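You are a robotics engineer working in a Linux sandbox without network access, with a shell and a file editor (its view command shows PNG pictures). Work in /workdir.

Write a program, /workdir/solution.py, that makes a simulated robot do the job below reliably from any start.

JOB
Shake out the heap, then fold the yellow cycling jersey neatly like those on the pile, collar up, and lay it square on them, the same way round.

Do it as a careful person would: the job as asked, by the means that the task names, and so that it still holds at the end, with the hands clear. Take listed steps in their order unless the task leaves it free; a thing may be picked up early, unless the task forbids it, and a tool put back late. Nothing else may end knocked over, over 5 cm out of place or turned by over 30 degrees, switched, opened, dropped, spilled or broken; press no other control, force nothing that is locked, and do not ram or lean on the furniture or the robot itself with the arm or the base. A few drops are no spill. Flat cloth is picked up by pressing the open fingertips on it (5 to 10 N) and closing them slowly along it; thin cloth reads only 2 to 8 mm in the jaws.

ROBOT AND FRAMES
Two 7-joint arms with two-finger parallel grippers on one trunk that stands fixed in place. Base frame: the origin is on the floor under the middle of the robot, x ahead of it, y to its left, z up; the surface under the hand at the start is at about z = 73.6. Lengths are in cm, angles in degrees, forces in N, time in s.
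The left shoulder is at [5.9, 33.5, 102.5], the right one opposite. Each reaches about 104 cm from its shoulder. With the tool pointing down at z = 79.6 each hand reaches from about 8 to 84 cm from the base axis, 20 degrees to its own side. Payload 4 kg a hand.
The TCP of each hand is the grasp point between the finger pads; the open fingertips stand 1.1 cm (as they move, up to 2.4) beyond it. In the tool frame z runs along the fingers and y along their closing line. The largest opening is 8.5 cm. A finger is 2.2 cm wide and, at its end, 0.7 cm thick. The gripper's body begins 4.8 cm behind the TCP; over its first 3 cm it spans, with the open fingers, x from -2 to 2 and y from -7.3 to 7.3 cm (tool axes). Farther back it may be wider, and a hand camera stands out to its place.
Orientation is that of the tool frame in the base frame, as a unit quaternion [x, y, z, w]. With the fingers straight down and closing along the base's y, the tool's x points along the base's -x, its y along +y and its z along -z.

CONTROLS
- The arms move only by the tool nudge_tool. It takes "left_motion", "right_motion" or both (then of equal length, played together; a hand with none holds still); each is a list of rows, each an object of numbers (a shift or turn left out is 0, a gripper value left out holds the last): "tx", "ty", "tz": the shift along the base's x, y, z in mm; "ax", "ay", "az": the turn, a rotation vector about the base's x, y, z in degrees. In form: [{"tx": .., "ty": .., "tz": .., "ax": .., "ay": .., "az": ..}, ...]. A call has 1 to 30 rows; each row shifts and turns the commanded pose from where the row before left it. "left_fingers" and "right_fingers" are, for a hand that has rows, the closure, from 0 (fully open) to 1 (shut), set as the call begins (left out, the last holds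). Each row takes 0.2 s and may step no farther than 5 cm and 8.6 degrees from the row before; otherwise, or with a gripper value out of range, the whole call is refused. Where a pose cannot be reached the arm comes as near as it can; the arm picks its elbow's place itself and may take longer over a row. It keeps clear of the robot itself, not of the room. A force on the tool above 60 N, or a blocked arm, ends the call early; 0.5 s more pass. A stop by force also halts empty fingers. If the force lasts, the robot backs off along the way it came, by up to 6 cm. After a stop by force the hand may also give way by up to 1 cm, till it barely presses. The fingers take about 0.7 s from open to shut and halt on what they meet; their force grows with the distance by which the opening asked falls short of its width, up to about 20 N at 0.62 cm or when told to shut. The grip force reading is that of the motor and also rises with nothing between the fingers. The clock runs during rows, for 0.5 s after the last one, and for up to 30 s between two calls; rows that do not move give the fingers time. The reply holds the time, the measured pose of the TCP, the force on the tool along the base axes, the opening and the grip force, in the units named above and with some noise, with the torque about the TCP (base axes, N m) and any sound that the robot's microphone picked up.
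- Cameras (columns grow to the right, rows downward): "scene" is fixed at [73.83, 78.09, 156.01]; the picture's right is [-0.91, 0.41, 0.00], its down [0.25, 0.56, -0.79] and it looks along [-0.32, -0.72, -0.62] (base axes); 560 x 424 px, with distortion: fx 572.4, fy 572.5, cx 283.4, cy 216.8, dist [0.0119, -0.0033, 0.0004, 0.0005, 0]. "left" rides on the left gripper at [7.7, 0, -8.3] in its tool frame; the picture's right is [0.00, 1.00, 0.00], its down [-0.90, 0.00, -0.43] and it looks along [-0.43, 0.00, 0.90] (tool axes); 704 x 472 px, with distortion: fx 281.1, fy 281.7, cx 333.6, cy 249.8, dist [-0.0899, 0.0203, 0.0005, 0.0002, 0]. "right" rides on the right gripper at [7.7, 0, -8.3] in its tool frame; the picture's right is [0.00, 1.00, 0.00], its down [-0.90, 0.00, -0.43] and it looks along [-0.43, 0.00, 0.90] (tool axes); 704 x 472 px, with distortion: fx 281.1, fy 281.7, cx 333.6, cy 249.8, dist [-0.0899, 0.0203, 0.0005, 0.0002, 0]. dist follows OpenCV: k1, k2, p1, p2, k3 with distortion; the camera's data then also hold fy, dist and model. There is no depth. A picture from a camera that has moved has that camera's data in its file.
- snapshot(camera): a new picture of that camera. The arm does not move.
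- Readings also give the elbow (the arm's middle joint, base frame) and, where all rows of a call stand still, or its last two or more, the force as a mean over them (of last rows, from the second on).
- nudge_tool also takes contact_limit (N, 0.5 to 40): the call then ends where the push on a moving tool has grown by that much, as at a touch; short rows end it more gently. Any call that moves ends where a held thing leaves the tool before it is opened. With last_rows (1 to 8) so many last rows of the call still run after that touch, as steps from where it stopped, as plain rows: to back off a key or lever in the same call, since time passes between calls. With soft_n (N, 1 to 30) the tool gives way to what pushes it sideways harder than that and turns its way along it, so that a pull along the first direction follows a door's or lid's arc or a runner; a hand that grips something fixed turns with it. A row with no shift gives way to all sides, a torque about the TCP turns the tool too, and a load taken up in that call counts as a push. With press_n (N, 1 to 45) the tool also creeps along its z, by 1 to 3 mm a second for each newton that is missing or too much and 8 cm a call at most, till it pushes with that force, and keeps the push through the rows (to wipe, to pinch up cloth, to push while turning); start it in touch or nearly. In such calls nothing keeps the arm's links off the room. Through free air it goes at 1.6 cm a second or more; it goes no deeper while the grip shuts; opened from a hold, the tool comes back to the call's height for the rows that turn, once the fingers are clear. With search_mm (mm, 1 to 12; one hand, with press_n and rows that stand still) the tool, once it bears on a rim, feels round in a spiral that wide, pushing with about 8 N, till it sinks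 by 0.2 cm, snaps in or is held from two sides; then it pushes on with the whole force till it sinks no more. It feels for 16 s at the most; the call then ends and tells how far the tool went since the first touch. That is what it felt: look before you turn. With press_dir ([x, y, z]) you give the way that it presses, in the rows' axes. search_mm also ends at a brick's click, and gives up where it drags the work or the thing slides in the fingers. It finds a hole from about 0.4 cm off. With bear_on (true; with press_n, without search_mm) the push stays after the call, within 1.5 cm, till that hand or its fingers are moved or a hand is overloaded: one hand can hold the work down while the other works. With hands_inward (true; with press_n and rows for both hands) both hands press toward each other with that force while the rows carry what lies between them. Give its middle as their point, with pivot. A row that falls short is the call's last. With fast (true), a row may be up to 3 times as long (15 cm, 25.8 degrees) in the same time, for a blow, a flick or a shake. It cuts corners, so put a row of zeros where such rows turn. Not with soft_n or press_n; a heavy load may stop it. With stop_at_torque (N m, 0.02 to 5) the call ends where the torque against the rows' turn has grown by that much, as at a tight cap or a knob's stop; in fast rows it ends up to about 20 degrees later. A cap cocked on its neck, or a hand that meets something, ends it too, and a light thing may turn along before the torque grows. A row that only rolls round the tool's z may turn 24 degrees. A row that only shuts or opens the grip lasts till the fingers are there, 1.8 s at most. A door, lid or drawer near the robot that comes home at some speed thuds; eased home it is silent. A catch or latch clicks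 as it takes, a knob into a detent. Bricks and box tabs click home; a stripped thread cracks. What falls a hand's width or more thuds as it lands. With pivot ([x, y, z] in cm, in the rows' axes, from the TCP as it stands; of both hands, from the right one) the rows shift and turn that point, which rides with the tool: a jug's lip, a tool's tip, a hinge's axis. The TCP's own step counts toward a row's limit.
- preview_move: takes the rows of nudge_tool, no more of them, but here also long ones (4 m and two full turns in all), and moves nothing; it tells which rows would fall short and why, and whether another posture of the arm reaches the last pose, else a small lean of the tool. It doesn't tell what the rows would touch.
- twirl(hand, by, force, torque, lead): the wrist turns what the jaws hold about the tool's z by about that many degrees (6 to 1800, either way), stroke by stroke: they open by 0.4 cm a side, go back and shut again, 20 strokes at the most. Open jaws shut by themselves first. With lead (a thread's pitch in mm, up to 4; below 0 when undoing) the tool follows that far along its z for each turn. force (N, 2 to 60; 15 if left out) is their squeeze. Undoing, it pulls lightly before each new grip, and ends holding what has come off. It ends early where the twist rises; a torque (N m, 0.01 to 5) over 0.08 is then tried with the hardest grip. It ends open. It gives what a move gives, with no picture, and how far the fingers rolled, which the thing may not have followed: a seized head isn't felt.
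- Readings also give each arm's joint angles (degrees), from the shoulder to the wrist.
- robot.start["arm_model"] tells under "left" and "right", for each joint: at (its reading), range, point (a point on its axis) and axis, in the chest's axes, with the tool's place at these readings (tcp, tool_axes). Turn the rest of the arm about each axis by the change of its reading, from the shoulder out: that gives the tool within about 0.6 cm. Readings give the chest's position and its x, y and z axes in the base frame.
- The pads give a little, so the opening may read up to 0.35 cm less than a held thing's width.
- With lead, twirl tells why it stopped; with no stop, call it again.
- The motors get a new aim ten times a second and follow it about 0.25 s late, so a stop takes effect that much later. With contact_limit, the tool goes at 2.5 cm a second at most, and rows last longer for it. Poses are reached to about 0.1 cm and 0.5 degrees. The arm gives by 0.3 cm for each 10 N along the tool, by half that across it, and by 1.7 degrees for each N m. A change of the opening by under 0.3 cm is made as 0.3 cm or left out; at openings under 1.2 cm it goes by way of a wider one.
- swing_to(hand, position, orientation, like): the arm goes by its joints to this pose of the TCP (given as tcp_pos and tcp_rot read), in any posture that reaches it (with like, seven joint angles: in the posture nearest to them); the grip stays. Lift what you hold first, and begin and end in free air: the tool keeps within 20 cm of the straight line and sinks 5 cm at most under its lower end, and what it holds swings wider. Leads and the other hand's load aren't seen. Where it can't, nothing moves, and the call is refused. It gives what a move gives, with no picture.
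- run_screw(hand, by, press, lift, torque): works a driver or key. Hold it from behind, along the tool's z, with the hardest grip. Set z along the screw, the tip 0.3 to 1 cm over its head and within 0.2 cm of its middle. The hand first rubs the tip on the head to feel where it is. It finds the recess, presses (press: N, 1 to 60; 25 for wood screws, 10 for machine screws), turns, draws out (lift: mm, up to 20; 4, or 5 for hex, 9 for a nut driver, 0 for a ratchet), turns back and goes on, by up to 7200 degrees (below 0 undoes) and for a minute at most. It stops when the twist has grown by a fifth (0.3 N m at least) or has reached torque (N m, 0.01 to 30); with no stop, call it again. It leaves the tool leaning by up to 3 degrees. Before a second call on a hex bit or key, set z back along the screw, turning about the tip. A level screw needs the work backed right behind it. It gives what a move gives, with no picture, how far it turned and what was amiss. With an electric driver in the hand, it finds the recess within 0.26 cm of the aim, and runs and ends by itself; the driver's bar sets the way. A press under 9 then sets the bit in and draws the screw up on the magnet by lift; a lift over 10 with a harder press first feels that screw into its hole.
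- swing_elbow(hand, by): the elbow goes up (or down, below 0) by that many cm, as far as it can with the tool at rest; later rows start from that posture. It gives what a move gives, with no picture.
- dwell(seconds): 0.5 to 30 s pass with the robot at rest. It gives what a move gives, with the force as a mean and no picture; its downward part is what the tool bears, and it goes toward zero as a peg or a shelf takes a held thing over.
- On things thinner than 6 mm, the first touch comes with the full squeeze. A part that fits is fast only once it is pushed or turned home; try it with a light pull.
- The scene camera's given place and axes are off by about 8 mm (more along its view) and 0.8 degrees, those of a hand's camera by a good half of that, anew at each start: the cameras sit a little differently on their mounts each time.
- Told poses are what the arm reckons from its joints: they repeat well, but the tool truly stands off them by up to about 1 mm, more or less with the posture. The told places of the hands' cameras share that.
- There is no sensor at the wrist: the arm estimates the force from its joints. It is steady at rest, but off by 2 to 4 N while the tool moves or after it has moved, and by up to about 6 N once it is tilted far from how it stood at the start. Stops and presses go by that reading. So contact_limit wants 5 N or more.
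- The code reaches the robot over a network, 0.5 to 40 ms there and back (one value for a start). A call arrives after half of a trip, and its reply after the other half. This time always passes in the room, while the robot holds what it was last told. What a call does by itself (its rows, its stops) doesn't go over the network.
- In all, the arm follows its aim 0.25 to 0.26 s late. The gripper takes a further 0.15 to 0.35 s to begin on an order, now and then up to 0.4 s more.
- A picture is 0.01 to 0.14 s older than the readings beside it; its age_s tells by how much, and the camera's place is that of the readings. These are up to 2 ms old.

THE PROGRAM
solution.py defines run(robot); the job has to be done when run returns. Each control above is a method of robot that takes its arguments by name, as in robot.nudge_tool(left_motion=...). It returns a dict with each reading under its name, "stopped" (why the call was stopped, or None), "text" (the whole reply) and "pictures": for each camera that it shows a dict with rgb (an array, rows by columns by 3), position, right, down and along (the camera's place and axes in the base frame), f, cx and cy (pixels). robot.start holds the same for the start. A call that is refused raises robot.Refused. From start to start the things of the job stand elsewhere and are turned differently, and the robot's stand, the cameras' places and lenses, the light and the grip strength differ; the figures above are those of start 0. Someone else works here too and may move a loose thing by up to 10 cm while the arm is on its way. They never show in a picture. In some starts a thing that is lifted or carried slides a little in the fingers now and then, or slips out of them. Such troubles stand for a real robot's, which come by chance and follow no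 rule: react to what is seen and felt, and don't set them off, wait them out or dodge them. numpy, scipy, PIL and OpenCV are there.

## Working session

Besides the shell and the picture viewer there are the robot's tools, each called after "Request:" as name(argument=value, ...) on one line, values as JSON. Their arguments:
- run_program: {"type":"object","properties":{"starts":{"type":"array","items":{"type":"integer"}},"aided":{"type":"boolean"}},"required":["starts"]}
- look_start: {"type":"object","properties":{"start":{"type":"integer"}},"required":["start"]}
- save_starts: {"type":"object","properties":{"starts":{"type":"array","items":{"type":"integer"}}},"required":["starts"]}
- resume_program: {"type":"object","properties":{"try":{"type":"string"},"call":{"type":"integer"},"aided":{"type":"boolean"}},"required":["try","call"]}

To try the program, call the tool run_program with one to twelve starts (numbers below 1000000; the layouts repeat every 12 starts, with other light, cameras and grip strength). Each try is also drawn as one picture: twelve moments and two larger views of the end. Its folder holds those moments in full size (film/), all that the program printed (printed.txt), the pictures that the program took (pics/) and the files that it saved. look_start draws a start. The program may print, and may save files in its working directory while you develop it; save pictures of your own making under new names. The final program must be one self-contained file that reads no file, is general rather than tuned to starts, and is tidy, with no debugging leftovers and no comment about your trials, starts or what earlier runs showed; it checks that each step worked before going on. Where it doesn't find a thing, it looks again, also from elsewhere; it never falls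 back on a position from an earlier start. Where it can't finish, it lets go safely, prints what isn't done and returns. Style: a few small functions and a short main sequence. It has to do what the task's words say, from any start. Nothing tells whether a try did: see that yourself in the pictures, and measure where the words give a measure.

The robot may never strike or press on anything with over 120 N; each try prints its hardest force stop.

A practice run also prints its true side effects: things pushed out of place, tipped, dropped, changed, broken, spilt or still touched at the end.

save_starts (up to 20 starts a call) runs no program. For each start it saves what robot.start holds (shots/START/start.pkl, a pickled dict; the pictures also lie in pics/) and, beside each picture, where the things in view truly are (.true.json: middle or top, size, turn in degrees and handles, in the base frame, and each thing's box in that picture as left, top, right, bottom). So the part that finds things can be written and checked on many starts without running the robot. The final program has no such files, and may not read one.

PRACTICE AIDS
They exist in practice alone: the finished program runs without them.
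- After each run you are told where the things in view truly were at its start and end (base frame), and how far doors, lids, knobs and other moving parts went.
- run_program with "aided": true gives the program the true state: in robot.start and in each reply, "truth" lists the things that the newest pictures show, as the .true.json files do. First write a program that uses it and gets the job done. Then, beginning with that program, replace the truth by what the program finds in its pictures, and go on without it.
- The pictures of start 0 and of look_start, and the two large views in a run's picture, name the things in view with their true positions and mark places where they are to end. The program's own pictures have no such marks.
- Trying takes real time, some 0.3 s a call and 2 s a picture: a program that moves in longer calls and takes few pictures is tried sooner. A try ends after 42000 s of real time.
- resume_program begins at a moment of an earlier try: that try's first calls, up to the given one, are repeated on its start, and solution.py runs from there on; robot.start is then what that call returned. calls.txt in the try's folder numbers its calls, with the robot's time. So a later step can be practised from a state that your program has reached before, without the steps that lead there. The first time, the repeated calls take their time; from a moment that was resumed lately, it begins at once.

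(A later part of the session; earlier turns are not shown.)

```bash
cd /workdir/dev; cat p2_shape.py p3_arms.py
```

```text
# ---------------------------------------------------------------- shapes on the map

def find_emblem(view, near=None):
    """The middle of the round print if all of it is in sight, else None."""
    best = None
    for blob in blobs(ndimage.binary_fill_holes(grow(view.ink, 0.75)), 50):
        ring = outline(grow(grow(blob, -3), 3) if grow(blob, -3).any() else blob)
        middle = ring.mean(0)
        radii = norm(ring - middle)
        if radii.std() < 0.06 * radii.mean() and view.seen[grow(blob, 0.5)].all():
            if near is None or norm(middle - near) < (12 if best is None else norm(best - near)):
                best = middle
    return best


def fit_rectangle(mask, angle=None):
    """Frame and size of the rectangle along the middles of the mask's sides, its x nearest to angle."""
    ring = outline(mask, CELL)
    middle, _, turn = cv2.minAreaRect(ring.astype(np.float32))
    frame = Frame(middle, turn if angle is None else angle + wrap(turn - angle, 90))
    size = np.ptp(frame.local(ring), axis=0)
    for _ in range(3):
        points, places, slopes, weights = frame.local(ring), np.zeros((2, 2)), [], []
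        for axis, end in product((0, 1), (0, 1)):
            side = points[((points[:, axis] > 0) == end) & (abs(points[:, 1 - axis]) < 0.4 * size[1 - axis])]
            if len(side) < 4:
                return frame, size
            places[axis, end] = np.median(side[:, axis])
            slopes.append(np.polyfit(side[:, 1 - axis], side[:, axis], 1)[0] * (2 * axis - 1))
            weights.append(size[1 - axis] ** 3)
        size = places[:, 1] - places[:, 0]
        frame = Frame(frame.world(places.mean(1)), frame.angle + np.degrees(np.average(slopes, weights=weights)))
    return frame, size


def box_mask(frame, size, margin=0.0):
    return (abs(frame.local(MAP)) < np.asarray(size) / 2 + margin).all(-1)


def find_tips(mask, radius, bulk=None):
    """The outline's corners, sharpest first: place, the way into the cloth and index on the outline."""
    ring = outline(mask)
    cells = MAP[::2, ::2][(mask if bulk is None else bulk)[::2, ::2]]
    near = cKDTree(cells).query_ball_point(ring, radius)
    opening = np.array([len(n) for n in near]) * (2 * CELL) ** 2 / (np.pi * radius ** 2) * 360
    opening = ndimage.gaussian_filter1d(opening, 1.0, mode="wrap")
    peaks = np.flatnonzero(opening == ndimage.minimum_filter1d(opening, 17, mode="wrap"))
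    return [SimpleNamespace(at=ring[i], inward=unit(cells[near[i]].mean(0) - ring[i]), opening=opening[i], index=i)
            for i in peaks[np.argsort(opening[peaks])] if opening[i] < 160]


def find_limb(mask):
    """The end of the largest part that sticks out of a heap, as a tip."""
    depth = ndimage.distance_transform_edt(mask) * CELL
    core = depth > 0.75 * depth.max()
    beyond = ndimage.distance_transform_edt(~core) * CELL - 0.75 * depth.max()
    limb = max(blobs(mask & (beyond > 0), 0) or [mask], key=lambda part: beyond[part].sum())
    middle = MAP[limb].mean(0)
    inward = unit(MAP[core][norm(MAP[core] - middle).argmin()] - middle)
    return SimpleNamespace(at=middle + inward * ((MAP[limb] - middle) @ inward).min(), inward=inward)


def find_hem(mask, width):
    """The straight end with two square corners, as a frame whose x points out of the cloth, and its width."""
    ring, best, least = outline(mask), None, 1.0
    tips = [tip for tip in find_tips(mask, 4) if tip.opening < 130]
    for a, b in product(tips, tips):
        span = norm(b.at - a.at)
        if abs(span - width) > 0.16 * width:
            continue
        frame = Frame((a.at + b.at) / 2, bearing(b.at - a.at) - 90)
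        points = frame.local(np.roll(ring, -a.index, 0))
        count = (b.index - a.index) % len(ring)
        sides = np.vstack([points[count:count + 30], points[-30:]])
        flaw = max(abs(points[:count, 0]).max() / 3, abs(abs(sides[:, 1]) - span / 2).max() / 5)
        if flaw < least:
            best, least = (frame, span), flaw
    return best


def find_near_edge(views):
    """The table's edge next to the robot, as a frame whose x points across the table."""
    points = []
    for view in views:
        top = grow(grow(view.table | grow(view.cloth, 2), -1.5), 1.5)
        points.append(MAP[top & np.roll(grow(view.seen, -0.5) & ~top, -1, 0)])
    points, angles, steps = np.vstack(points), np.arange(-30, 30, 0.5), np.arange(10, 60, 0.25)
    votes = np.array([np.histogram(points @ direction(angle), steps)[0] for angle in angles], float)
    i, j = np.unravel_index(ndimage.gaussian_filter1d(votes, 2).argmax(), votes.shape)
    return Frame(steps[j] * direction(angles[i]), angles[i])


def calibrate(pictures, emblem):
    """Both cameras' mount errors and the emblem's place in space, from many pictures of it."""
    mounts = {hand: np.zeros(6) for hand in HANDS}
    for _ in range(2):
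        sightings = []
        for picture in pictures:
            middle = find_emblem(top_view(picture, emblem[2], mounts[picture.hand]), emblem[:2])
            if middle is not None:
                sightings.append((picture, project(picture, np.r_[middle, emblem[2]], mounts[picture.hand])))

        def errors(x):
            mount = dict(zip(HANDS, x[:12].reshape(2, 6)))
            misses = [(project(picture, x[12:], mount[picture.hand]) - pixel) / 0.5 for picture, pixel in sightings]
            return np.concatenate([x[:12] / 0.35, (x[12:] - emblem) / 5, *misses])

        fit = least_squares(errors, np.r_[np.zeros(12), emblem], loss="soft_l1", f_scale=3)
        mounts, emblem = dict(zip(HANDS, fit.x[:12].reshape(2, 6))), fit.x[12:]
    return mounts, emblem, len(sightings) >= 5 and abs(fit.fun).max() < 6


# ---------------------------------------------------------------- arms

def tool(yaw, tilt=(0.0, 0.0)):
    """The hand pointing down with its camera toward yaw, then tilted to point along tilt (degrees in x, y)."""
    tilt = np.asarray(tilt, float)
    tip = Rotation.from_rotvec(np.stack([tilt[..., 1], -tilt[..., 0], 0 * tilt[..., 0]], -1), degrees=True)
    return tip * Rotation.from_rotvec(np.multiply.outer(yaw, UP), degrees=True) * Rotation.from_quat([1, 0, 0, 0])


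def heading(hand, point):
    return bearing(np.asarray(point)[..., :2] - SHOULDER[hand][:2])


def fingertip(opening):
    """How far the fingertips stand beyond the TCP."""
    return 2.4 + 5.7 * (np.cos(np.arcsin(opening / 11.4 - 0.105)) - 0.9945)


def posture(hand, position, rotation):
    """Elbow-up joint angles for tool poses, points along the arm, and the wrist's place from the shoulder."""
    position = np.atleast_2d(position)
    wrist = position - rotation.apply([0, 0, WRIST_TO_TCP])
    out = wrist - SHOULDER[hand]
    span, swing = np.clip(norm(out), 20, UPPER_ARM + FOREARM - 0.1), bearing(out)
    bend = np.degrees(np.arccos((span ** 2 - UPPER_ARM ** 2 - FOREARM ** 2) / (2 * UPPER_ARM * FOREARM)))
    rise = np.arccos((span ** 2 + UPPER_ARM ** 2 - FOREARM ** 2) / (2 * UPPER_ARM * span))
    dip = np.degrees(np.arctan2(norm(out[:, :2]), out[:, 2]) - rise)
    elbow = SHOULDER[hand] + Rotation.from_euler("ZY", np.c_[swing, dip], degrees=True).apply(UPPER_ARM * UP)
    forearm = Rotation.from_euler("ZY", np.c_[swing, dip + bend], degrees=True)
    roll, pitch, twist = (forearm.inv() * rotation * Rotation.from_quat([0, 0, 1, 0])).as_euler("ZYZ", degrees=True).T
    joints = np.c_[-SIDE[hand] * swing, dip, 0 * dip, bend, SIDE[hand] * roll, pitch, SIDE[hand] * twist]
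    links = ((position, wrist), (wrist, elbow), (elbow, SHOULDER[hand]))
    body = [a + (b - a) * share for a, b in links for share in (0.25, 0.5, 0.75, 1.0)]
    body += [position + rotation.apply(part) for part in ([5.5, 0, -8.5], [4, 0, -17])]
    return joints, np.stack(body, 1), out


def strain(joints, out):
    """How far postures lie beyond what the arm does with ease."""
    def over(value, limit):
        return np.maximum(value - limit, 0)
    return (6 * over(norm(out), 68) + 40 * over(norm(out), 71.5) + 5 * over(33, norm(out))
            + 4 * over(17, norm(out[:, :2])) + 4 * over(joints[:, 5], 110) + 4 * over(abs(joints[:, 6]), 155))


def choose_poses(options):
    """From each hand's (positions, rotations, costs), the cheapest poses that keep the arms apart."""
    costs, bodies, picks = [], [], []
    for hand, (positions, rotations, cost) in options.items():
        joints, body, out = posture(hand, positions, rotations)
        cost = cost + strain(joints, out)
        keep = np.argsort(cost)[:70]
        costs.append(cost[keep])
        bodies.append(body[keep].astype(np.float32))
        picks.append(keep)
    total = costs[0]
    if len(costs) == 2:
        gaps = cdist(*(body.reshape(-1, 3) for body in bodies)).reshape(bodies[0].shape[:2] + bodies[1].shape[:2])
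        total = costs[0][:, None] + costs[1] + 20 * np.maximum(13 - gaps.min((1, 3)), 0)
    best = np.unravel_index(total.argmin(), total.shape)
    return {hand: keep[i] for hand, keep, i in zip(options, picks, best)}, total.min()


def row(shift=(0, 0, 0), turn=(0, 0, 0)):
    return dict(zip(("tx", "ty", "tz", "ax", "ay", "az"), np.r_[10.0 * np.asarray(shift), turn].tolist()))


class Arms:
    """Both arms; a station is a dict that gives some hands a pose (position, rotation)."""

    def __init__(self, robot):
        self.robot, self.state = robot, dict(robot.start)
        self.aim = {hand: self.pose(hand) for hand in HANDS}

    def call(self, control, **arguments):
        reply = getattr(self.robot, control)(**arguments)
        self.state.update(reply)
        return reply

    def pose(self, hand):
        return np.array(self.state[hand + "_tcp_pos"], float), Rotation.from_quat(self.state[hand + "_tcp_rot"])

    def opening(self, hand):
        return self.state[hand + "_gripper_width"]

    def picture(self, hand):
        self.call("snapshot", camera=hand)
        return take_picture(self.state, hand)

    def follow(self, stations, step=4.8, opening=None, **options):
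        """Go through the stations in straight lines; returns why the move was stopped, if it was."""
        rows = {hand: [] for hand in stations[0]}
        for station in stations:
            legs = {hand: (position - self.aim[hand][0], (rotation * self.aim[hand][1].inv()).as_rotvec(degrees=True))
                    for hand, (position, rotation) in station.items()}
            count = int(max(1, *(np.ceil(max(norm(shift) / step, norm(turn) / 8)) for shift, turn in legs.values())))
            for hand, (shift, turn) in legs.items():
                rows[hand] += [row(shift / count, turn / count)] * count
            self.aim.update(station)
        if opening is not None:
            options.update({hand + "_fingers": float(1 - opening / FULL_OPENING) for hand in rows})
        stopped = None
        while any(rows.values()) and not stopped:
            motions = {hand + "_motion": part[:30] for hand, part in rows.items()}
            stopped = self.call("nudge_tool", **motions, **options)["stopped"]
            rows = {hand: part[30:] for hand, part in rows.items()}
        if stopped or "press_n" in options:
            self.aim.update({hand: self.pose(hand) for hand in rows})
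        return stopped

    def shifted(self, hands, shift=(0, 0, 0)):
        return {hand: (self.aim[hand][0] + shift, self.aim[hand][1]) for hand in hands}

    def swing(self, hand, position, rotation):
        """Swing one empty hand to a pose with its elbow up; tells whether it got there."""
        try:
            self.call("swing_to", hand=hand, position=np.asarray(position, float).tolist(),
                      orientation=rotation.as_quat().tolist(), like=posture(hand, position, rotation)[0][0].tolist())
        except self.robot.Refused:
            return False
        self.aim[hand] = self.pose(hand)
        return norm(self.aim[hand][0] - position) < 1

    def park(self, hand):
        return self.swing(hand, [40, 32 * SIDE[hand], 130], tool(0, (12, 0)))

    def clearance(self, hand, pose):
        """How near the arm in that pose comes to the other one as it stands."""
        other = HANDS[hand == "left"]
        return cdist(posture(hand, *pose)[1][0], posture(other, *self.aim[other])[1][0]).min()

    def travel(self, station):
        """Bring empty hands to a station in free air, clearing the way where the other arm is in it."""
        order = sorted(station, key=lambda hand: -self.clearance(hand, station[hand]))
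        if self.clearance(order[0], station[order[0]]) < 16:
            self.park(HANDS[order[0] == "left"])
        if all(self.swing(hand, *station[hand]) for hand in order):
            return
        for hand in HANDS:
            self.park(hand)
        if not all(self.swing(hand, *station[hand]) for hand in order[::-1]) and self.follow([station]):
            raise Setback("the hands could not get to their places")
```

```bash
cd /workdir/dev; cat p4_scene.py p5_carry.py
```

```text
# ---------------------------------------------------------------- looking round

def eye_pose(hand, target, height, short=20.0, turn=0.0, pitch=0.0):
    """A pose whose camera looks down from that height, as near as it gets to `short` before the target."""
    way = heading(hand, target)
    rotation = tool(way + turn, CAMERA_TILT * direction(way + turn) + pitch * direction(way))
    ranges = np.arange(30.0, 90.0)
    cameras = np.c_[SHOULDER[hand][:2] + ranges[:, None] * direction(way), np.full(len(ranges), height)]
    positions = cameras - rotation.apply(CAMERA_AT)
    joints, _, out = posture(hand, positions, rotation)
    best = np.argmin(abs(ranges + short - norm(target - SHOULDER[hand][:2])) + strain(joints, out))
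    return positions[best], rotation


class Scene:
    """What is known of the table and the pile, and the means to look at the jersey."""

    def __init__(self, arms):
        self.arms = arms
        self.mounts = {hand: np.zeros(6) for hand in HANDS}
        self.height = ROUGH_TABLE_HEIGHT
        self.edge = self.free = self.pile = self.size = self.emblem = self.jersey_at = None

    def view(self, picture, above):
        return top_view(picture, self.height + above, self.mounts[picture.hand])

    def survey(self):
        """Find the table, the pile and the heap, feel the table's height and calibrate the cameras."""
        pictures = [take_picture(self.arms.state, hand) for hand in HANDS]
        for sideways, lean in ((30, 12), (14, 30), (48, 25)):
            self.arms.travel({hand: (np.array([40, sideways * SIDE[hand], 130]), tool(0, (lean, 0))) for hand in HANDS})
            pictures += [self.arms.picture(hand) for hand in HANDS]
            if self.find_things(pictures):
                break
        else:
            raise Unfinished("the heap and the pile were not both found")
        self.feel_table()
        for _ in range(3):
            if self.measure_pile():
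                return
        raise Unfinished("the pile could not be measured")

    def find_things(self, pictures):
        raised = [self.view(picture, 3) for picture in pictures[-2:]]
        things = blobs(grow(grow(agreed(raised, "cloth"), -2), 2), 80)
        emblems = [middle for middle in map(find_emblem, raised) if middle is not None]
        piles = [thing for thing in things if any(norm(MAP[thing] - middle).min() < 1 for middle in emblems)]
        if len(things) < 2 or not piles:
            return False
        pile = max(piles, key=lambda thing: area(thing) / np.prod(cv2.minAreaRect(np.float32(outline(thing)))[1]))
        heap = next(thing for thing in things if thing is not pile)
        self.pile, self.size = fit_rectangle(pile)
        self.emblem = np.r_[min(emblems, key=lambda middle: norm(middle - self.pile.origin)), self.height + 3]
        self.jersey_at = MAP[heap].mean(0)
        level = [self.view(picture, 0) for picture in pictures]
        self.edge = find_near_edge(level)
        votes = sum(view.table * 1.0 - (view.seen & ~view.table & ~grow(view.cloth, 4)) for view in level)
        free = ((votes > 0) | grow(heap | pile, 6)) & (self.edge.local(MAP)[..., 0] > 0)
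        self.free = ~sum(blobs(grow(grow(~free, -0.25), 0.25), 6), np.zeros_like(free))
        self.bare = self.free & ~grow(heap | pile, 4)
        return True

    def feel_table(self):
        spots = MAP[grow(self.bare, -9)]
        hand = HANDS[int(self.jersey_at[1] < self.pile.origin[1])]
        spot = spots[np.argmin(norm(spots - self.jersey_at) + 2 * abs(norm(spots - SHOULDER[hand][:2]) - 50))]
        rotation = tool(heading(hand, spot))
        self.arms.travel({hand: (np.r_[spot, self.height + 18], rotation)})
        self.arms.follow([{hand: (np.r_[spot, self.height + 5], rotation)}], opening=FULL_OPENING)
        self.arms.follow([{hand: (np.r_[spot, self.height - 3], rotation)}], contact_limit=6)
        self.arms.follow([self.arms.shifted([hand])] * 3, press_n=7)
        self.height = self.arms.pose(hand)[0][2] - fingertip(FULL_OPENING)
        self.arms.follow([self.arms.shifted([hand], 18 * UP)])

    def measure_pile(self):
        """Look at the pile's emblem from several sides, which also shows how the cameras are mounted."""
        pictures = []
        for hand in sorted(HANDS, key=lambda hand: -norm(self.pile.origin - SHOULDER[hand][:2])):
            self.arms.park(HANDS[hand == "left"])
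            for height, short, turn, pitch in ((56, 28, 0, 0), (42, 20, -65, 20), (42, 20, 65, 20), (38, 4, 0, 0)):
                self.arms.travel({hand: eye_pose(hand, self.pile.origin, self.height + height, short, turn, pitch)})
                pictures.append(self.arms.picture(hand))
        mounts, emblem, agrees = calibrate(pictures, self.emblem)
        if agrees:
            self.mounts, self.emblem = mounts, emblem
        view = self.view(pictures[-1], self.emblem[2] - self.height - 1)
        middle = find_emblem(view, self.emblem[:2])
        if middle is None:
            return False
        self.emblem[:2] = self.emblem[:2] if agrees else middle
        pile = min(blobs(view.cloth, 12), key=lambda thing: norm(MAP[thing] - middle).min())
        self.pile, self.size = fit_rectangle(pile, bearing(MAP[pile].mean(0) - middle))
        return agrees

    def track_pile(self, pictures):
        """Follow the pile by its emblem, in case someone has moved it; tells whether it has moved."""
        picture = min(pictures, key=lambda picture: norm(picture.position[:2] - self.emblem[:2]))
        for picture in [picture] + pictures:
            middle = find_emblem(self.view(picture, self.emblem[2] - self.height), self.emblem[:2])
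            if middle is not None:
                shift = middle - self.emblem[:2]
                if norm(shift) > 1:
                    self.pile, self.emblem[:2] = Frame(self.pile.origin + shift, self.pile.angle), middle
                return norm(shift) > 1
        return False

    def look(self, above=0.7, height=58.0):
        """The jersey as both hand cameras see it from above."""
        for attempt in range(4):
            self.arms.follow([self.arms.shifted(HANDS)], opening=FULL_OPENING)
            self.arms.travel({hand: eye_pose(hand, self.jersey_at, self.height + height, 22) for hand in HANDS})
            pictures = [self.arms.picture(hand) for hand in HANDS]
            self.track_pile(pictures)
            sight = self.find_jersey(pictures, above)
            if sight is None:
                self.jersey_at = self.edge.world([30, 25 * (attempt - 1)])
                continue
            self.jersey_at = MAP[sight.mask].mean(0)
            if sight.whole or attempt > 1:
                return sight
        raise Unfinished("the jersey is nowhere to be seen on the table")

    def find_jersey(self, pictures, above):
        views = [self.view(picture, above) for picture in pictures]
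        elsewhere = ~box_mask(self.pile, self.size, 2) & (self.edge.local(MAP)[..., 0] > -4)
        parts = blobs(grow(grow(agreed(views, "cloth") & elsewhere, -0.75), 0.75), 100)
        if not parts:
            return None
        seen = np.any([view.seen for view in views], 0)
        return SimpleNamespace(
            mask=parts[0], bulk=np.any([view.cloth for view in views], 0), views=views, pictures=pictures,
            whole=seen[grow(parts[0], 1)].all(), ink=max(area(view.ink & grow(parts[0], -1.5)) for view in views))


def agreed(views, kind):
    """Where all the views that see a place find that kind of thing."""
    masks = [getattr(view, kind) for view in views]
    return np.any(masks, 0) & np.all([mask | ~view.seen for mask, view in zip(masks, views)], 0)


# ---------------------------------------------------------------- pinching and carrying cloth

TILTS = np.array([tilt for tilt in product(np.arange(-72.0, 73, 6), repeat=2) if np.hypot(*tilt) <= 75])


def grip(at, closing, path, slack=0.5):
    """A pinch at a place on the table, the jaws closing along a bearing, and the way to carry it.

    The path lists (place of the fingertips, turn of the cloth so far, wished tilt of the hand);
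    slack is the cost for each degree that the jaws close off that bearing.
    """
    return SimpleNamespace(at=np.asarray(at, float), closing=closing, path=path, slack=slack)


def pinch_options(hand, hold, opening):
    """Poses that put both open fingertips on the cloth, with their costs and yaws."""
    off, flip, lean = np.array(list(product(np.arange(-90, 90, 10), (0, 180), np.arange(-20, 56, 5)))).T
    yaw = hold.closing + 90 + off + flip
    rotations = tool(yaw, lean[:, None] * direction(yaw))
    positions = hold.at - rotations.apply([0, 0, fingertip(opening)]) + np.outer(1.1 * abs(np.sin(np.radians(lean))), UP)
    twist = wrap(yaw - heading(hand, hold.at))
    twists = np.array([twist + turn - heading(hand, place) + heading(hand, hold.at) for place, turn, _ in hold.path])
    twist = np.maximum(abs(twists).max(0), abs(twist))
    return (positions, rotations, hold.slack * abs(off) + abs(lean) + 0.05 * twist + 3 * np.maximum(twist - 135, 0)), yaw


def plan_for(holds, opening):
    """The stations that carry out each hand's grip, the pinch first, and what they cost."""
    options, yaws = {}, {}
    for hand, hold in holds.items():
        options[hand], yaws[hand] = pinch_options(hand, hold, opening)
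    picks, cost = choose_poses(options)
    yaws = {hand: yaws[hand][i] for hand, i in picks.items()}
    stations, worst = [{hand: (options[hand][0][i], options[hand][1][i]) for hand, i in picks.items()}], 0.0
    for stops in zip(*(hold.path for hold in holds.values())):
        for hand, (place, turn, wish) in zip(holds, stops):
            rotations = tool(yaws[hand] + turn, TILTS)
            positions = place - rotations.apply([0, 0, fingertip(0)])
            low = holds[hand].at[2] + 5.5 - (positions + rotations.apply(CAMERA_AT))[:, 2]
            options[hand] = positions, rotations, 0.5 * norm(TILTS - wish) + 30 * np.maximum(low, 0)
        picks, step_cost = choose_poses(options)
        stations.append({hand: (options[hand][0][i], options[hand][1][i]) for hand, i in picks.items()})
        worst = max(worst, step_cost)
    return SimpleNamespace(stations=stations, cost=cost + worst, hands=list(holds), holds=holds, opening=opening)


def plan(grips, opening=4.5):
    """The easiest way to share the grips between the hands."""
    return min((plan_for(dict(zip(hands, grips)), opening) for hands in (HANDS, HANDS[::-1])), key=lambda way: way.cost)


def check_hold(arms, hands, stopped=None):
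    if stopped or any(arms.opening(hand) < 0.1 for hand in hands):
        raise Setback(stopped or "the jaws are empty")


def pinch(scene, way, sight, hover=12.0, thickness=0.8):
    """Press the open fingertips on the cloth and close them, if it still lies as it was seen."""
    arms = scene.arms

    def above(height):
        return {hand: (position + height * UP, rotation) for hand, (position, rotation) in way.stations[0].items()}

    for hand in set(HANDS) - set(way.hands):
        arms.park(hand)
    arms.travel(above(hover))
    arms.follow([above(thickness + 3)], opening=way.opening)
    arms.follow([above(thickness + 0.8), above(thickness)])
    arms.follow([arms.shifted(way.hands)], opening=0, press_n=PINCH_FORCE, press_dir=[0, 0, -1])
    check_hold(arms, way.hands)


def carry(arms, stations, **options):
    check_hold(arms, stations[0], arms.follow(stations, **options))


def shake(arms, hands):
    """Jerk the hanging cloth down and up so that its folds fall out."""
    carry(arms, [arms.shifted(hands, -5 * UP), arms.shifted(hands)] * 3, step=15, fast=True)


def let_go(arms, hands, away=None, opening=4.5):
    """Open the jaws and draw the hands off the cloth, each first by its shift in away."""
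    arms.follow([arms.shifted(hands)], opening=opening)
    clear = {hand: (arms.aim[hand][0] + (away[hand] if away else arms.aim[hand][1].apply([0, 0, -3])), arms.aim[hand][1])
             for hand in hands}
    arms.follow([clear, {hand: (position + 12 * UP, rotation) for hand, (position, rotation) in clear.items()}])
```

```bash
cd /workdir/dev; cat p6_spread.py hook.py build.sh lib.py looks.py sheet.py; ls /workdir/runs
```

```text
# ---------------------------------------------------------------- shaking out and spreading

def work_place(scene):
    """Where the jersey is to lie for folding: the collar's middle, with x toward the hem."""
    pile = scene.edge.local(MAP[box_mask(scene.pile, scene.size)])[:, 1]
    side = np.sign(scene.edge.local(MAP[scene.free])[:, 1].mean() - pile.mean())
    ahead = scene.edge.local([scene.edge.origin[0] + 20, 0])[1]
    across = side * max((side * pile).max() + 1.2 * scene.size[1] + 4, side * ahead)
    return Frame(scene.edge.world([3, across]), scene.edge.angle), side


def lay_profile(length, extra):
    """(Distance still to go, height) for hands that lift cloth of that length and trail it onto the table."""
    run = length + extra
    return [(run, length + 8), (run, length + 3), (run - 14, length - 4), ((run - 14) / 2, (length - 3) / 2), (0, 1.2)]


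def hang_and_lay(scene, way, sight, hover=12.0):
    """Pinch, lift, shake, trail the jersey onto the table and let go."""
    pinch(scene, way, sight, hover)
    carry(scene.arms, way.stations[1:4])
    shake(scene.arms, way.hands)
    carry(scene.arms, way.stations[4:])
    let_go(scene.arms, way.hands)


def draw_out(scene, sight, tip):
    """Shake the jersey by one tip and trail it along the table, which brings its far ends out."""
    place, side = work_place(scene)
    at, length = tip.at + 2.5 * tip.inward, 2.3 * scene.size[0]
    start, end = place.world([22, -side * 24]), place.world([11, side * 46])
    way = unit(end - start)
    turn = wrap(bearing(-way) - bearing(tip.inward), 180)
    path = [(np.r_[at, scene.height + 25], 0, 0), (np.r_[at, scene.height + 50], turn / 2, 0)]
    path += [(np.r_[end - left * way, scene.height + height], turn, 0) for left, height in lay_profile(length, 17)]
    hang_and_lay(scene, plan([grip(np.r_[at, scene.height], bearing(tip.inward) + 90, path, 0.2)]), sight, 17)
    scene.jersey_at = end - way * length / 2


def two_hand_way(scene, points, closings, end, length, extra):
    """Carry two points so that the first ends on the left of the frame `end`, trailing along its x."""
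    middle, half = (points[0] + points[1]) / 2, norm(points[0] - points[1]) / 2
    turn = wrap(end.angle + 90 - bearing(points[0] - points[1]))
    profile = lay_profile(length, extra)
    top = end.world([-profile[0][0], 0])
    stops = [(middle + 0.2 * (top - middle), 0.1 * turn, 0.4 * length), (middle + 0.6 * (top - middle), 0.5 * turn, length)]
    stops += [(end.world([-left, 0]), turn, height) for left, height in profile]
    grips = []
    for point, closing, side in zip(points, closings, (1, -1)):
        path = [(np.r_[Frame(at, end.angle - turn + part).world([0, side * half]), scene.height + height], part, 0)
                for at, part, height in stops]
        grips.append(grip(np.r_[point, scene.height], closing, path, 0.2))
    return plan(grips)


def open_out(scene, sight, tips):
    """Shake the jersey by two tips and trail it toward the robot; returns where they end."""
    place, _ = work_place(scene)
    tips = sorted(tips, key=lambda tip: place.local(tip.at)[1])
    points = [tip.at + 2.5 * tip.inward for tip in tips]
    end = Frame(place.world([3, 2]), place.angle + 180)
    way = two_hand_way(scene, points, [bearing(tip.inward) + 90 for tip in tips], end, 1.55 * scene.size[0], 8)
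    hang_and_lay(scene, way, sight)
    scene.jersey_at = end.world([-16, 0])
    return [hold.path[-1][0][:2] for hold in way.holds.values()]


def lay_by_hem(scene, sight, hem, width):
    """Shake the jersey by its hem corners and trail it away from the robot, so the collar lies nearest."""
    place, _ = work_place(scene)
    length = 2 * scene.size[0]
    points = hem.world([[-2.2, width / 2 - 2.8], [-2.2, 2.8 - width / 2]])
    points = sorted(points, key=lambda point: -place.local(point)[1])
    end = Frame(place.world([length - 2, 0]), place.angle)
    hang_and_lay(scene, two_hand_way(scene, points, [hem.angle + 90] * 2, end, length - 2, 8), sight)
    scene.jersey_at = place.world([length / 2, 0])


def spread(scene):
    held = None
    for _ in range(5):
        sight = scene.look()
        tips = find_tips(sight.mask, 5)
        ends = max(combinations(tips, 2), key=lambda pair: norm(pair[0].at - pair[1].at))
        hem = find_hem(sight.mask, 1.6 * scene.size[1])
        if hem:
            lay_by_hem(scene, sight, *hem)
            break
        elif norm(ends[0].at - ends[1].at) < 1.5 * scene.size[0]:
            held = draw_out(scene, sight, find_limb(sight.mask))
        elif held is None:
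            held = open_out(scene, sight, ends)
        else:
            line = Frame(held[0], bearing(held[1] - held[0]))
            lowest = max(tips, key=lambda tip: abs(line.local(tip.at)[1]))
            kept = [min(tips, key=lambda tip: norm(tip.at - point)) for point in held]
            held = open_out(scene, sight, (lowest, max(kept, key=lambda tip: norm(tip.at - lowest.at))))
    scene.look()


def run(robot):
    scene = Scene(Arms(robot))
    scene.survey()
    spread(scene)


# ---- development hooks
import time as _time, pickle as _pickle, traceback as _tb
_T0=_time.time(); _SC=[]; _P=[]
def log(*a):
    with open('log.txt','a') as f: print(*a,file=f)
def _things(r):
    t=r.get('truth'); return (t['things'] if isinstance(t,dict) else t) or []
def _state(sc):
    return {k:(('F',v.origin,v.angle) if isinstance(v,Frame) else ('B',np.packbits(v)) if isinstance(v,np.ndarray) and v.dtype==bool else v) for k,v in vars(sc).items() if k!='arms'}
class _Proxy:
    def __init__(s,robot): s.r=robot; s.start=robot.start; s.Refused=robot.Refused; s.n=0
    def __getattr__(s,name):
        def f(**kw):
            try: r=getattr(s.r,name)(**kw)
            except s.Refused as e: log('  REFUSED',name,kw.get('hand'),np.round(kw.get('position',0)),str(e)[:160]); raise
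            s.n+=1
            if name=='snapshot':
                c=kw['camera']
                _pickle.dump({**r,'pictures':{c:r['pictures'][c]},'scene':_state(_SC[-1]) if _SC else None},open(f'snap{s.n:03d}_{c}_.pkl','wb'))
                log(f'  #{s.n} snap {c}',*[(t['own_corners'],t['neck'],t['lies_open'],t['top_z']) for t in _things(r) if 'own_corners' in t and c=='right'])
            else:
                log(f"  #{s.n} [{_time.time()-_T0:.0f}s t={r.get('time_s')}] {name}",{k:(len(v) if 'motion' in k else v) for k,v in kw.items() if k not in('position','orientation','like','press_dir')},'STOP '+r['stopped'][:110] if r.get('stopped') else '',*[f"\n      {h}: {r[h+'_tcp_pos']} w={r[h+'_gripper_width']} F={r[h+'_ft_force']} q={np.round(r[h+'_joint angles']).astype(int).tolist()}" for h in HANDS if h+'_motion' in kw or kw.get('hand')==h])
            return r
        return f
def _wrap(name):
    f=globals()[name]
    def g(*a,**k):
        log('>',name,f'(after #{_P[0].n})')
        try: r=f(*a,**k)
        except Exception as e: log('! ',name,repr(e)[:200]); raise
        if name=='plan': log('   cost',round(r.cost),{h:np.round(x.at[:2],1).tolist() for h,x in r.holds.items()})
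        return r
    globals()[name]=g
for _n in 'plan draw_out open_out lay_by_hem spread fold_side fold_in_half stack recover'.split():
    if _n in globals(): _wrap(_n)
_init=Scene.__init__
def _i(s,*a): _init(s,*a); _SC.append(s)
Scene.__init__=_i
_run=run
def run(robot):
    _P.append(_Proxy(robot))
    try: _run(_P[0])
    except Exception: log(_tb.format_exc()); print(_tb.format_exc().splitlines()[-1])
#!/bin/bash
cd /workdir/dev; cat p[0-9]_*.py "$@" hook.py > ../solution.py; python3 -c "exec(open('../solution.py').read())"; date
import os,glob,pickle,json,sys,time
for f in sorted(glob.glob('/workdir/dev/p[0-9]_*.py')): exec(compile(open(f).read(),f,'exec'))
from sheet import tile,save
def lp(f):
    d=pickle.load(open(f,'rb')); h=os.path.basename(f).split('_')[1]
    return take_picture(d,h)
def truth(s):
    import data
    return data.start(s%12)[1:]
def px(p): p=np.asarray(p); return np.stack([(115-p[...,1])/CELL,(115-p[...,0])/CELL],-1).round().astype(np.int32)
def show(v,*masks):
    im=np.uint8(np.clip(v.rgb,0,255)*np.where(v.seen,1,.3)[...,None]).copy()
    for m,c in zip(masks or (v.cloth,),((255,0,0),(0,0,255),(0,255,255),(255,255,255))):
        cv2.drawContours(im,cv2.findContours(np.uint8(m),cv2.RETR_LIST,1)[0],-1,c,1)
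    return im
def crop(im,x,y): a=px([x[1],y[1]]); b=px([x[0],y[0]]); return im[max(a[1],0):b[1],max(a[0],0):b[0]].copy()
def label(im,t): cv2.putText(im,str(t),(3,13),0,0.45,(255,255,255),1); return im
Z6=np.zeros(6)
def scene_of(f):
    sc=Scene(None)
    for k,v in pickle.load(open(f,'rb'))['scene'].items():
        if isinstance(v,tuple) and isinstance(v[0],str): v=Frame(v[1],v[2]) if v[0]=='F' else np.unpackbits(v[1]).reshape(MAP.shape[:2])>0
        setattr(sc,k,v)
    return sc
"""looks.py RUN [starts] : one row per start, one fused top view per look"""
from lib import *
def pairs(d):
    fs=sorted(glob.glob(d+'/snap*.pkl')); n=lambda f:int(os.path.basename(f)[4:7])
    return [(a,b) for a,b in zip(fs,fs[1:]) if n(b)==n(a)+1 and '_left' in a and '_right' in b]
def sights(d,above=0.7):
    for a,b in pairs(d):
        sc=scene_of(b)
        if sc.pile is None or lp(a).position[2]<sc.height+33: continue
        yield sc,sc.find_jersey([lp(a),lp(b)],above),b
if __name__=='__main__':
    run=sys.argv[1]; ds=sorted(glob.glob(f'../runs/{run}_start*'),key=lambda d:int(d.split('start')[1]))
    sl=eval('slice('+os.environ.get('SL','None')+')'); k=float(os.environ.get('K',.7)); cols=int(os.environ.get('C',2))
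    if len(sys.argv)>2: ds=[d for d in ds if d.split('start')[1] in sys.argv[2:]]
    rows=[]
    for d in ds:
        ims=[]
        for sc,si,f in list(sights(d))[sl]:
            if si is None: continue
            p=MAP[si.mask]; x,y=(p.min(0)+p.max(0))/2; x=max(x,40)
            v=max(si.views,key=lambda v:v.seen[si.mask].sum())
            im=cv2.resize(crop(show(v,si.mask),(x-29,x+29),(y-32,y+32)),None,fx=k,fy=k,interpolation=cv2.INTER_AREA)
            ims.append(label(im,d.split('start')[1]+' #'+os.path.basename(f)[4:7]))
        if ims: rows.append(tile(ims,len(ims)))
    save(tile(rows,cols))
import sys,glob,pickle,os
from cam import *
def tile(ims,n):
    h=max(i.shape[0] for i in ims); w=max(i.shape[1] for i in ims)
    ims=[np.pad(i,((0,h-i.shape[0]),(0,w-i.shape[1]),(0,0))) for i in ims]
    while len(ims)%n: ims.append(np.zeros_like(ims[0]))
    return np.vstack([np.hstack(ims[i:i+n]) for i in range(0,len(ims),n)])
def load(f):
    d=pickle.load(open(f,'rb')); return d,d['pictures'][os.path.basename(f).split('_')[1]]
def save(im,name='a'): cv2.imwrite(f'/workdir/tmp/{name}.png',np.ascontiguousarray(im[:,:,::-1]))
if __name__=='__main__':
    n=int(sys.argv[1]); w=int(sys.argv[2]); ims=[]
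    for f in sys.argv[3:]:
        im=np.array(load(f)[1]['rgb']) if f.endswith('pkl') else cv2.imread(f)[:,:,::-1]
        im=cv2.resize(im,(w,int(w*im.shape[0]/im.shape[1])),interpolation=cv2.INTER_AREA)
        cv2.putText(im,'/'.join(f.split('/')[-3:]).replace('runs/','')[:-4],(4,14),0,0.42,(255,255,255),1); ims.append(im)
    save(tile(ims,n))
002_start2
003_start0
004_start0
004_start1
004_start4
004_start8
006_start0
006_start1
006_start10
006_start11
006_start2
006_start3
006_start4
006_start5
006_start6
006_start7
006_start8
006_start9
007_start0
007_start1
007_start10
007_start11
007_start2
007_start3
007_start4
007_start5
007_start6
007_start7
007_start8
007_start9
```

```bash
cd /workdir/dev; K=0.8 C=2 python3 looks.py 007; cat ../runs/007_start1/log.txt | tail -120 | cut -c1-220
```

```text
      left: [39.99, 32.02, 130.01] w=8.53 F=[-0.9, -1.5, 1.7] q=[7, 0, 5, 60, 0, 108, -2] 
      right: [42.16, -29.54, 101.19] w=8.53 F=[-0.9, -3.7, -2.1] q=[3, -6, -1, 124, -2, 36, 3]
  #29 [84s t=97.9] swing_to {'hand': 'left'}  
      left: [37.5, 15.27, 121.19] w=8.53 F=[1.1, -2.5, -0.6] q=[27, -11, -2, 91, -1, 75, 1]
  #30 [85s t=100.5] swing_to {'hand': 'right'}  
      right: [38.83, -11.63, 121.21] w=8.53 F=[3.7, -3.1, -4.0] q=[28, -7, -4, 88, -1, 74, 1]
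  #31 snap left
  #32 snap right ([[65.4, -2.2, 74.2], [58.9, 0.1, 74.2], [56.5, 11.9, 74.2], [62.8, 5.9, 74.1]], [61.7, 4.4, 81.6], 0.17, 84.3)
> draw_out (after #32)
> plan (after #32)
   cost 29 {'left': [55.5, 10.3]}
  #33 [94s t=104.2] swing_to {'hand': 'right'}  
      right: [39.99, -32.01, 129.99] w=8.53 F=[2.6, 2.6, -2.3] q=[13, 0, 12, 60, 0, 108, -1]
  #34 [96s t=107.0] swing_to {'hand': 'left'}  
      left: [55.51, 10.31, 93.14] w=8.53 F=[-0.7, -1.4, 0.8] q=[24, 37, -2, 75, 1, 68, 41]
  #35 [97s t=108.1] nudge_tool {'left_motion': 3, 'left_fingers': 0.47058823529411764}  
      left: [55.53, 10.28, 79.86] w=4.52 F=[-2.1, -2.3, -0.7] q=[23, 47, -2, 84, 2, 49, 41]
  #36 [111s t=109.0] nudge_tool {'left_motion': 2}  
      left: [55.53, 10.29, 76.98] w=4.52 F=[0.4, -2.6, 0.4] q=[23, 49, -2, 85, 2, 46, 40]
  #37 [207s t=111.7] nudge_tool {'left_motion': 1, 'press_n': 8.0, 'left_fingers': 1.0}  
      left: [55.68, 10.1, 76.78] w=0.6 F=[-2.1, -1.9, 8.1] q=[23, 50, -2, 85, 2, 44, 40]
  #38 [337s t=115.6] nudge_tool {'left_motion': 17}  
      left: [50.01, -10.35, 135.84] w=0.6 F=[-0.8, -4.3, -1.1] q=[41, 17, -11, 46, 11, 72, 28]
  #39 [386s t=117.6] nudge_tool {'left_motion': 6, 'fast': True}  
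      left: [50.04, -10.31, 135.88] w=0.6 F=[0.3, -4.8, -2.3] q=[40, 16, -11, 47, 11, 72, 28]
  #40 [506s t=122.6] nudge_tool {'left_motion': 22}  
      left: [35.7, 56.66, 77.02] w=0.6 F=[-1.2, -1.9, 3.0] q=[-35, 36, 5, 119, -5, 25, 121]
  #41 [533s t=123.9] nudge_tool {'left_motion': 1, 'left_fingers': 0.47058823529411764}  
      left: [35.71, 56.65, 77.01] w=4.47 F=[-0.8, -1.9, -1.8] q=[-35, 36, 5, 119, -5, 25, 121]
  #42 [544s t=125.2] nudge_tool {'left_motion': 4}  
      left: [35.68, 56.65, 92.02] w=4.47 F=[0.2, -0.7, -0.8] q=[-34, 18, 6, 110, -2, 52, 118]
  #43 [545s t=126.3] nudge_tool {'left_motion': 1, 'right_motion': 1, 'left_fingers': 0.0, 'right_fingers': 0.0}  
      left: [35.68, 56.65, 92.03] w=8.48 F=[0.3, -1.1, -0.5] q=[-34, 18, 6, 110, -2, 52, 118] 
      right: [40.03, -32.0, 129.98] w=8.53 F=[2.7, 0.2, -2.2] q=[13, 0, 12, 60, 0, 108, -2]
  #44 [549s t=132.8] swing_to {'hand': 'left'}  
      left: [36.35, 31.2, 121.15] w=8.48 F=[-1.8, -2.5, 0.2] q=[3, -19, 0, 96, 0, 77, 1]
  #45 [551s t=135.5] swing_to {'hand': 'right'}  
      right: [29.51, 8.88, 121.18] w=8.53 F=[1.8, -2.5, -2.9] q=[59, 6, -2, 76, 0, 74, 0]
  #46 snap left
  #47 snap right ([[41.2, 15.4, 74.2], [44.7, 29.9, 74.8], [35.8, 58.4, 74.3], [48.9, 13.3, 74.7]], [47.1, 39.4, 74.2], 0.38, 80.0)
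> open_out (after #47)
> plan (after #47)
   cost 45 {'right': [47.0, 14.7], 'left': [34.9, 57.1]}
  #48 [558s t=142.6] swing_to {'hand': 'left'}  
      left: [34.86, 57.09, 88.12] w=8.48 F=[-0.2, 0.1, 0.7] q=[-40, 22, 1, 114, -1, 44, 102]
  #49 [561s t=146.9] swing_to {'hand': 'right'}  
      right: [46.99, 14.68, 88.14] w=8.53 F=[1.9, -0.2, -0.8] q=[48, 52, -3, 56, 2, 72, 71]
  #50 [561s t=147.9] nudge_tool {'right_motion': 2, 'left_motion': 2, 'right_fingers': 0.47058823529411764, 'left_fingers': 0.47058823529411764}  
      left: [34.84, 57.09, 79.95] w=4.47 F=[0.7, -0.6, -1.2] q=[-39, 32, 1, 118, 0, 30, 101] 
      right: [46.96, 14.74, 79.96] w=4.52 F=[0.9, -1.3, -1.4] q=[49, 57, -1, 61, 1, 62, 71]
  #51 [573s t=149.0] nudge_tool {'right_motion': 2, 'left_motion': 2}  
      left: [34.86, 57.13, 76.93] w=4.47 F=[1.4, -1.3, 1.2] q=[-40, 36, 0, 119, 0, 25, 101] 
      right: [46.91, 14.71, 76.95] w=4.52 F=[2.6, -0.8, -2.5] q=[49, 59, -1, 62, 1, 59, 71]
  #52 [651s t=151.9] nudge_tool {'right_motion': 1, 'left_motion': 1, 'press_n': 8.0, 'right_fingers': 1.0, 'left_fingers': 1.0}  
      left: [34.84, 57.09, 76.67] w=0.52 F=[-1.6, -0.4, 8.6] q=[-40, 36, 0, 120, 0, 24, 100] 
      right: [47.0, 14.9, 76.64] w=0.36 F=[-0.5, -2.8, 8.5] q=[49, 60, -1, 62, 2, 59, 71]
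  #53 [767s t=155.9] nudge_tool {'right_motion': 14, 'left_motion': 14}  
      left: [71.76, 37.1, 119.39] w=0.52 F=[-1.7, -2.3, -1.6] q=[-8, 28, -6, 50, 2, 72, 76] 
      right: [74.59, -7.67, 118.52] w=0.36 F=[0.5, -1.4, -4.6] q=[16, 32, -3, 50, -5, 58, 92]
  #54 [815s t=157.7] nudge_tool {'right_motion': 6, 'left_motion': 6, 'fast': True}  
      left: [71.9, 37.14, 119.29] w=0.52 F=[-0.7, -2.9, -4.9] q=[-8, 28, -7, 50, 2, 72, 76] 
      right: [74.66, -7.65, 118.33] w=0.36 F=[2.7, -2.5, -6.7] q=[17, 32, -2, 50, -5, 58, 92]
  #55 [916s t=161.4] nudge_tool {'right_motion': 16, 'left_motion': 16}  
      left: [30.23, 34.02, 77.21] w=0.52 F=[-1.4, 0.4, -0.5] q=[-5, 36, -4, 127, 5, 35, 69] 
      right: [32.44, -10.01, 76.85] w=0.36 F=[3.7, -1.3, 2.2] q=[40, 34, -1, 124, 2, 21, 66]
  #56 [984s t=164.3] nudge_tool {'right_motion': 1, 'left_motion': 1, 'right_fingers': 0.47058823529411764, 'left_fingers': 0.47058823529411764}  
      left: [30.23, 34.07, 77.22] w=4.52 F=[-1.3, -1.3, -1.0] q=[-5, 36, -4, 127, 5, 35, 69] 
      right: [32.33, -10.13, 76.94] w=4.55 F=[3.0, -0.8, -1.4] q=[40, 34, -1, 125, 2, 21, 66]
  #57 [996s t=165.7] nudge_tool {'right_motion': 4, 'left_motion': 4}  
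      left: [31.18, 34.04, 92.07] w=4.52 F=[-0.1, -0.3, -0.7] q=[-7, 16, -7, 117, 2, 65, 72] 
      right: [32.44, -10.19, 91.82] w=4.55 F=[1.3, 0.5, -1.3] q=[37, 15, -4, 115, 1, 50, 67]
  #58 [996s t=167.0] nudge_tool {'left_motion': 1, 'right_motion': 1, 'left_fingers': 0.0, 'right_fingers': 0.0}  
      left: [31.17, 34.05, 92.07] w=8.53 F=[-0.2, -0.7, -0.7] q=[-7, 16, -7, 117, 2, 65, 72] 
      right: [32.44, -10.18, 91.82] w=8.53 F=[1.3, 0.3, -1.1] q=[37, 15, -4, 115, 1, 50, 67]
  #59 [999s t=171.0] swing_to {'hand': 'right'}  
      right: [30.04, -6.12, 121.16] w=8.53 F=[1.1, 0.1, -2.3] q=[45, -11, -2, 91, -1, 75, 2]
  #60 [1002s t=175.3] swing_to {'hand': 'left'}  
      left: [33.25, 19.92, 121.24] w=8.53 F=[0.8, -2.0, -1.9] q=[25, -19, 0, 96, 0, 78, 1]
  #61 snap left
  #62 snap right ([[65.9, -0.4, 74.7], [60.0, 32.8, 74.3], [30.0, 35.9, 74.1], [32.7, -13.0, 75.0]], [44.1, 13.1, 74.6], 0.66, 77.1)
> lay_by_hem (after #62)
> plan (after #62)
   cost 51 {'left': [58.3, 30.2], 'right': [63.0, 2.1]}
  #63 [1007s t=180.0] swing_to {'hand': 'left'}  
      left: [58.32, 30.22, 88.09] w=8.53 F=[-1.1, -2.2, 0.4] q=[4, 38, 1, 84, -1, 58, -12]
  #64 [1010s t=183.9] swing_to {'hand': 'right'}  
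      right: [62.99, 2.08, 88.13] w=8.53 F=[0.1, 0.0, -0.7] q=[31, 59, 0, 41, 0, 80, -22]
  #65 [1011s t=185.3] nudge_tool {'left_motion': 2, 'right_motion': 2, 'left_fingers': 0.47058823529411764, 'right_fingers': 0.47058823529411764}  
      left: [58.28, 30.12, 79.97] w=4.52 F=[-1.1, -2.6, 0.2] q=[4, 45, 1, 89, -1, 47, -12] 
      right: [62.96, 2.25, 79.92] w=4.52 F=[-0.4, -0.3, -0.3] q=[32, 63, 0, 47, 0, 70, -22]
  #66 [1025s t=186.3] nudge_tool {'left_motion': 2, 'right_motion': 2}  
      left: [58.27, 30.12, 76.98] w=4.52 F=[-0.7, -2.5, 0.3] q=[4, 48, 1, 90, -1, 43, -11] 
      right: [63.03, 2.19, 76.89] w=4.52 F=[1.3, 1.4, -1.3] q=[32, 65, 0, 48, 0, 67, -22]
  #67 [1098s t=188.9] nudge_tool {'left_motion': 1, 'right_motion': 1, 'press_n': 8.0, 'left_fingers': 1.0, 'right_fingers': 1.0}  
      left: [58.32, 30.13, 76.84] w=0.23 F=[0.2, -0.5, 7.4] q=[4, 48, 1, 90, -1, 42, -12] 
      right: [63.12, 2.45, 76.64] w=0.21 F=[-0.3, 0.6, 6.5] q=[32, 65, 0, 48, 0, 66, -22]
  #68 [1192s t=193.4] nudge_tool {'left_motion': 16, 'right_motion': 16}  
      left: [18.71, 23.74, 127.77] w=0.23 F=[0.0, -2.7, -0.7] q=[12, -25, -8, 81, -6, 111, -27] 
      right: [20.78, -5.4, 127.44] w=0.21 F=[2.0, -1.0, -2.6] q=[54, -2, -10, 66, 2, 108, -59]
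  #69 [1231s t=195.8] nudge_tool {'left_motion': 6, 'right_motion': 6, 'fast': True}  
      left: [18.63, 23.75, 127.76] w=0.23 F=[0.3, -1.7, -0.1] q=[11, -26, -8, 81, -6, 111, -26] 
      right: [20.8, -5.38, 127.36] w=0.21 F=[1.9, -2.2, -2.3] q=[52, -2, -11, 66, 2, 108, -58]
  #70 [1313s t=200.7] nudge_tool {'left_motion': 18, 'right_motion': 18}  
      left: [70.84, 27.05, 77.24] w=0.23 F=[-0.2, -1.1, -0.9] q=[4, 62, -2, 55, 2, 63, -10] 
      right: [72.44, -1.78, 76.78] w=0.21 F=[1.0, -0.9, 2.5] q=[25, 65, 1, 51, -2, 51, -20]
  #71 [1340s t=203.2] nudge_tool {'left_motion': 1, 'right_motion': 1, 'left_fingers': 0.47058823529411764, 'right_fingers': 0.47058823529411764}  
      left: [70.86, 27.07, 77.13] w=4.47 F=[-0.6, -1.2, 0.0] q=[4, 62, -2, 54, 2, 64, -10] 
      right: [72.32, -1.77, 76.71] w=4.52 F=[-0.3, -0.8, 1.0] q=[26, 65, 2, 51, -2, 52, -20]
  #72 [1345s t=204.5] nudge_tool {'left_motion': 4, 'right_motion': 4}  
      left: [70.85, 27.1, 92.16] w=4.47 F=[1.4, -0.4, 1.4] q=[4, 54, -2, 43, 2, 83, -10] 
      right: [71.69, -2.11, 91.62] w=4.55 F=[1.8, -0.2, -2.4] q=[25, 55, 2, 44, -2, 68, -20]
  #73 [1346s t=205.8] nudge_tool {'left_motion': 1, 'right_motion': 1, 'left_fingers': 0.0, 'right_fingers': 0.0}  
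      left: [70.84, 27.1, 92.12] w=8.48 F=[1.5, 0.7, 2.1] q=[4, 54, -2, 43, 2, 83, -10] 
      right: [71.69, -2.12, 91.62] w=8.53 F=[1.9, 0.1, -1.9] q=[25, 55, 2, 44, -2, 68, -20]
  #74 [1348s t=209.3] swing_to {'hand': 'right'}  
      right: [33.13, -6.32, 121.16] w=8.53 F=[4.6, -0.9, 1.0] q=[43, -8, -1, 89, 0, 74, 1]
  #75 [1351s t=213.2] swing_to {'hand': 'left'}  
      left: [33.33, 20.1, 121.17] w=8.48 F=[-0.3, -2.5, -1.5] q=[25, -19, 1, 96, 0, 78, 1]
  #76 snap left
  #77 snap right ([[75.3, -3.6, 74.2], [72.9, 30.7, 74.2], [39.2, 26.4, 74.1], [41.0, -5.8, 74.1]], [26.7, 11.3, 74.2], 0.92, 77.3)
```

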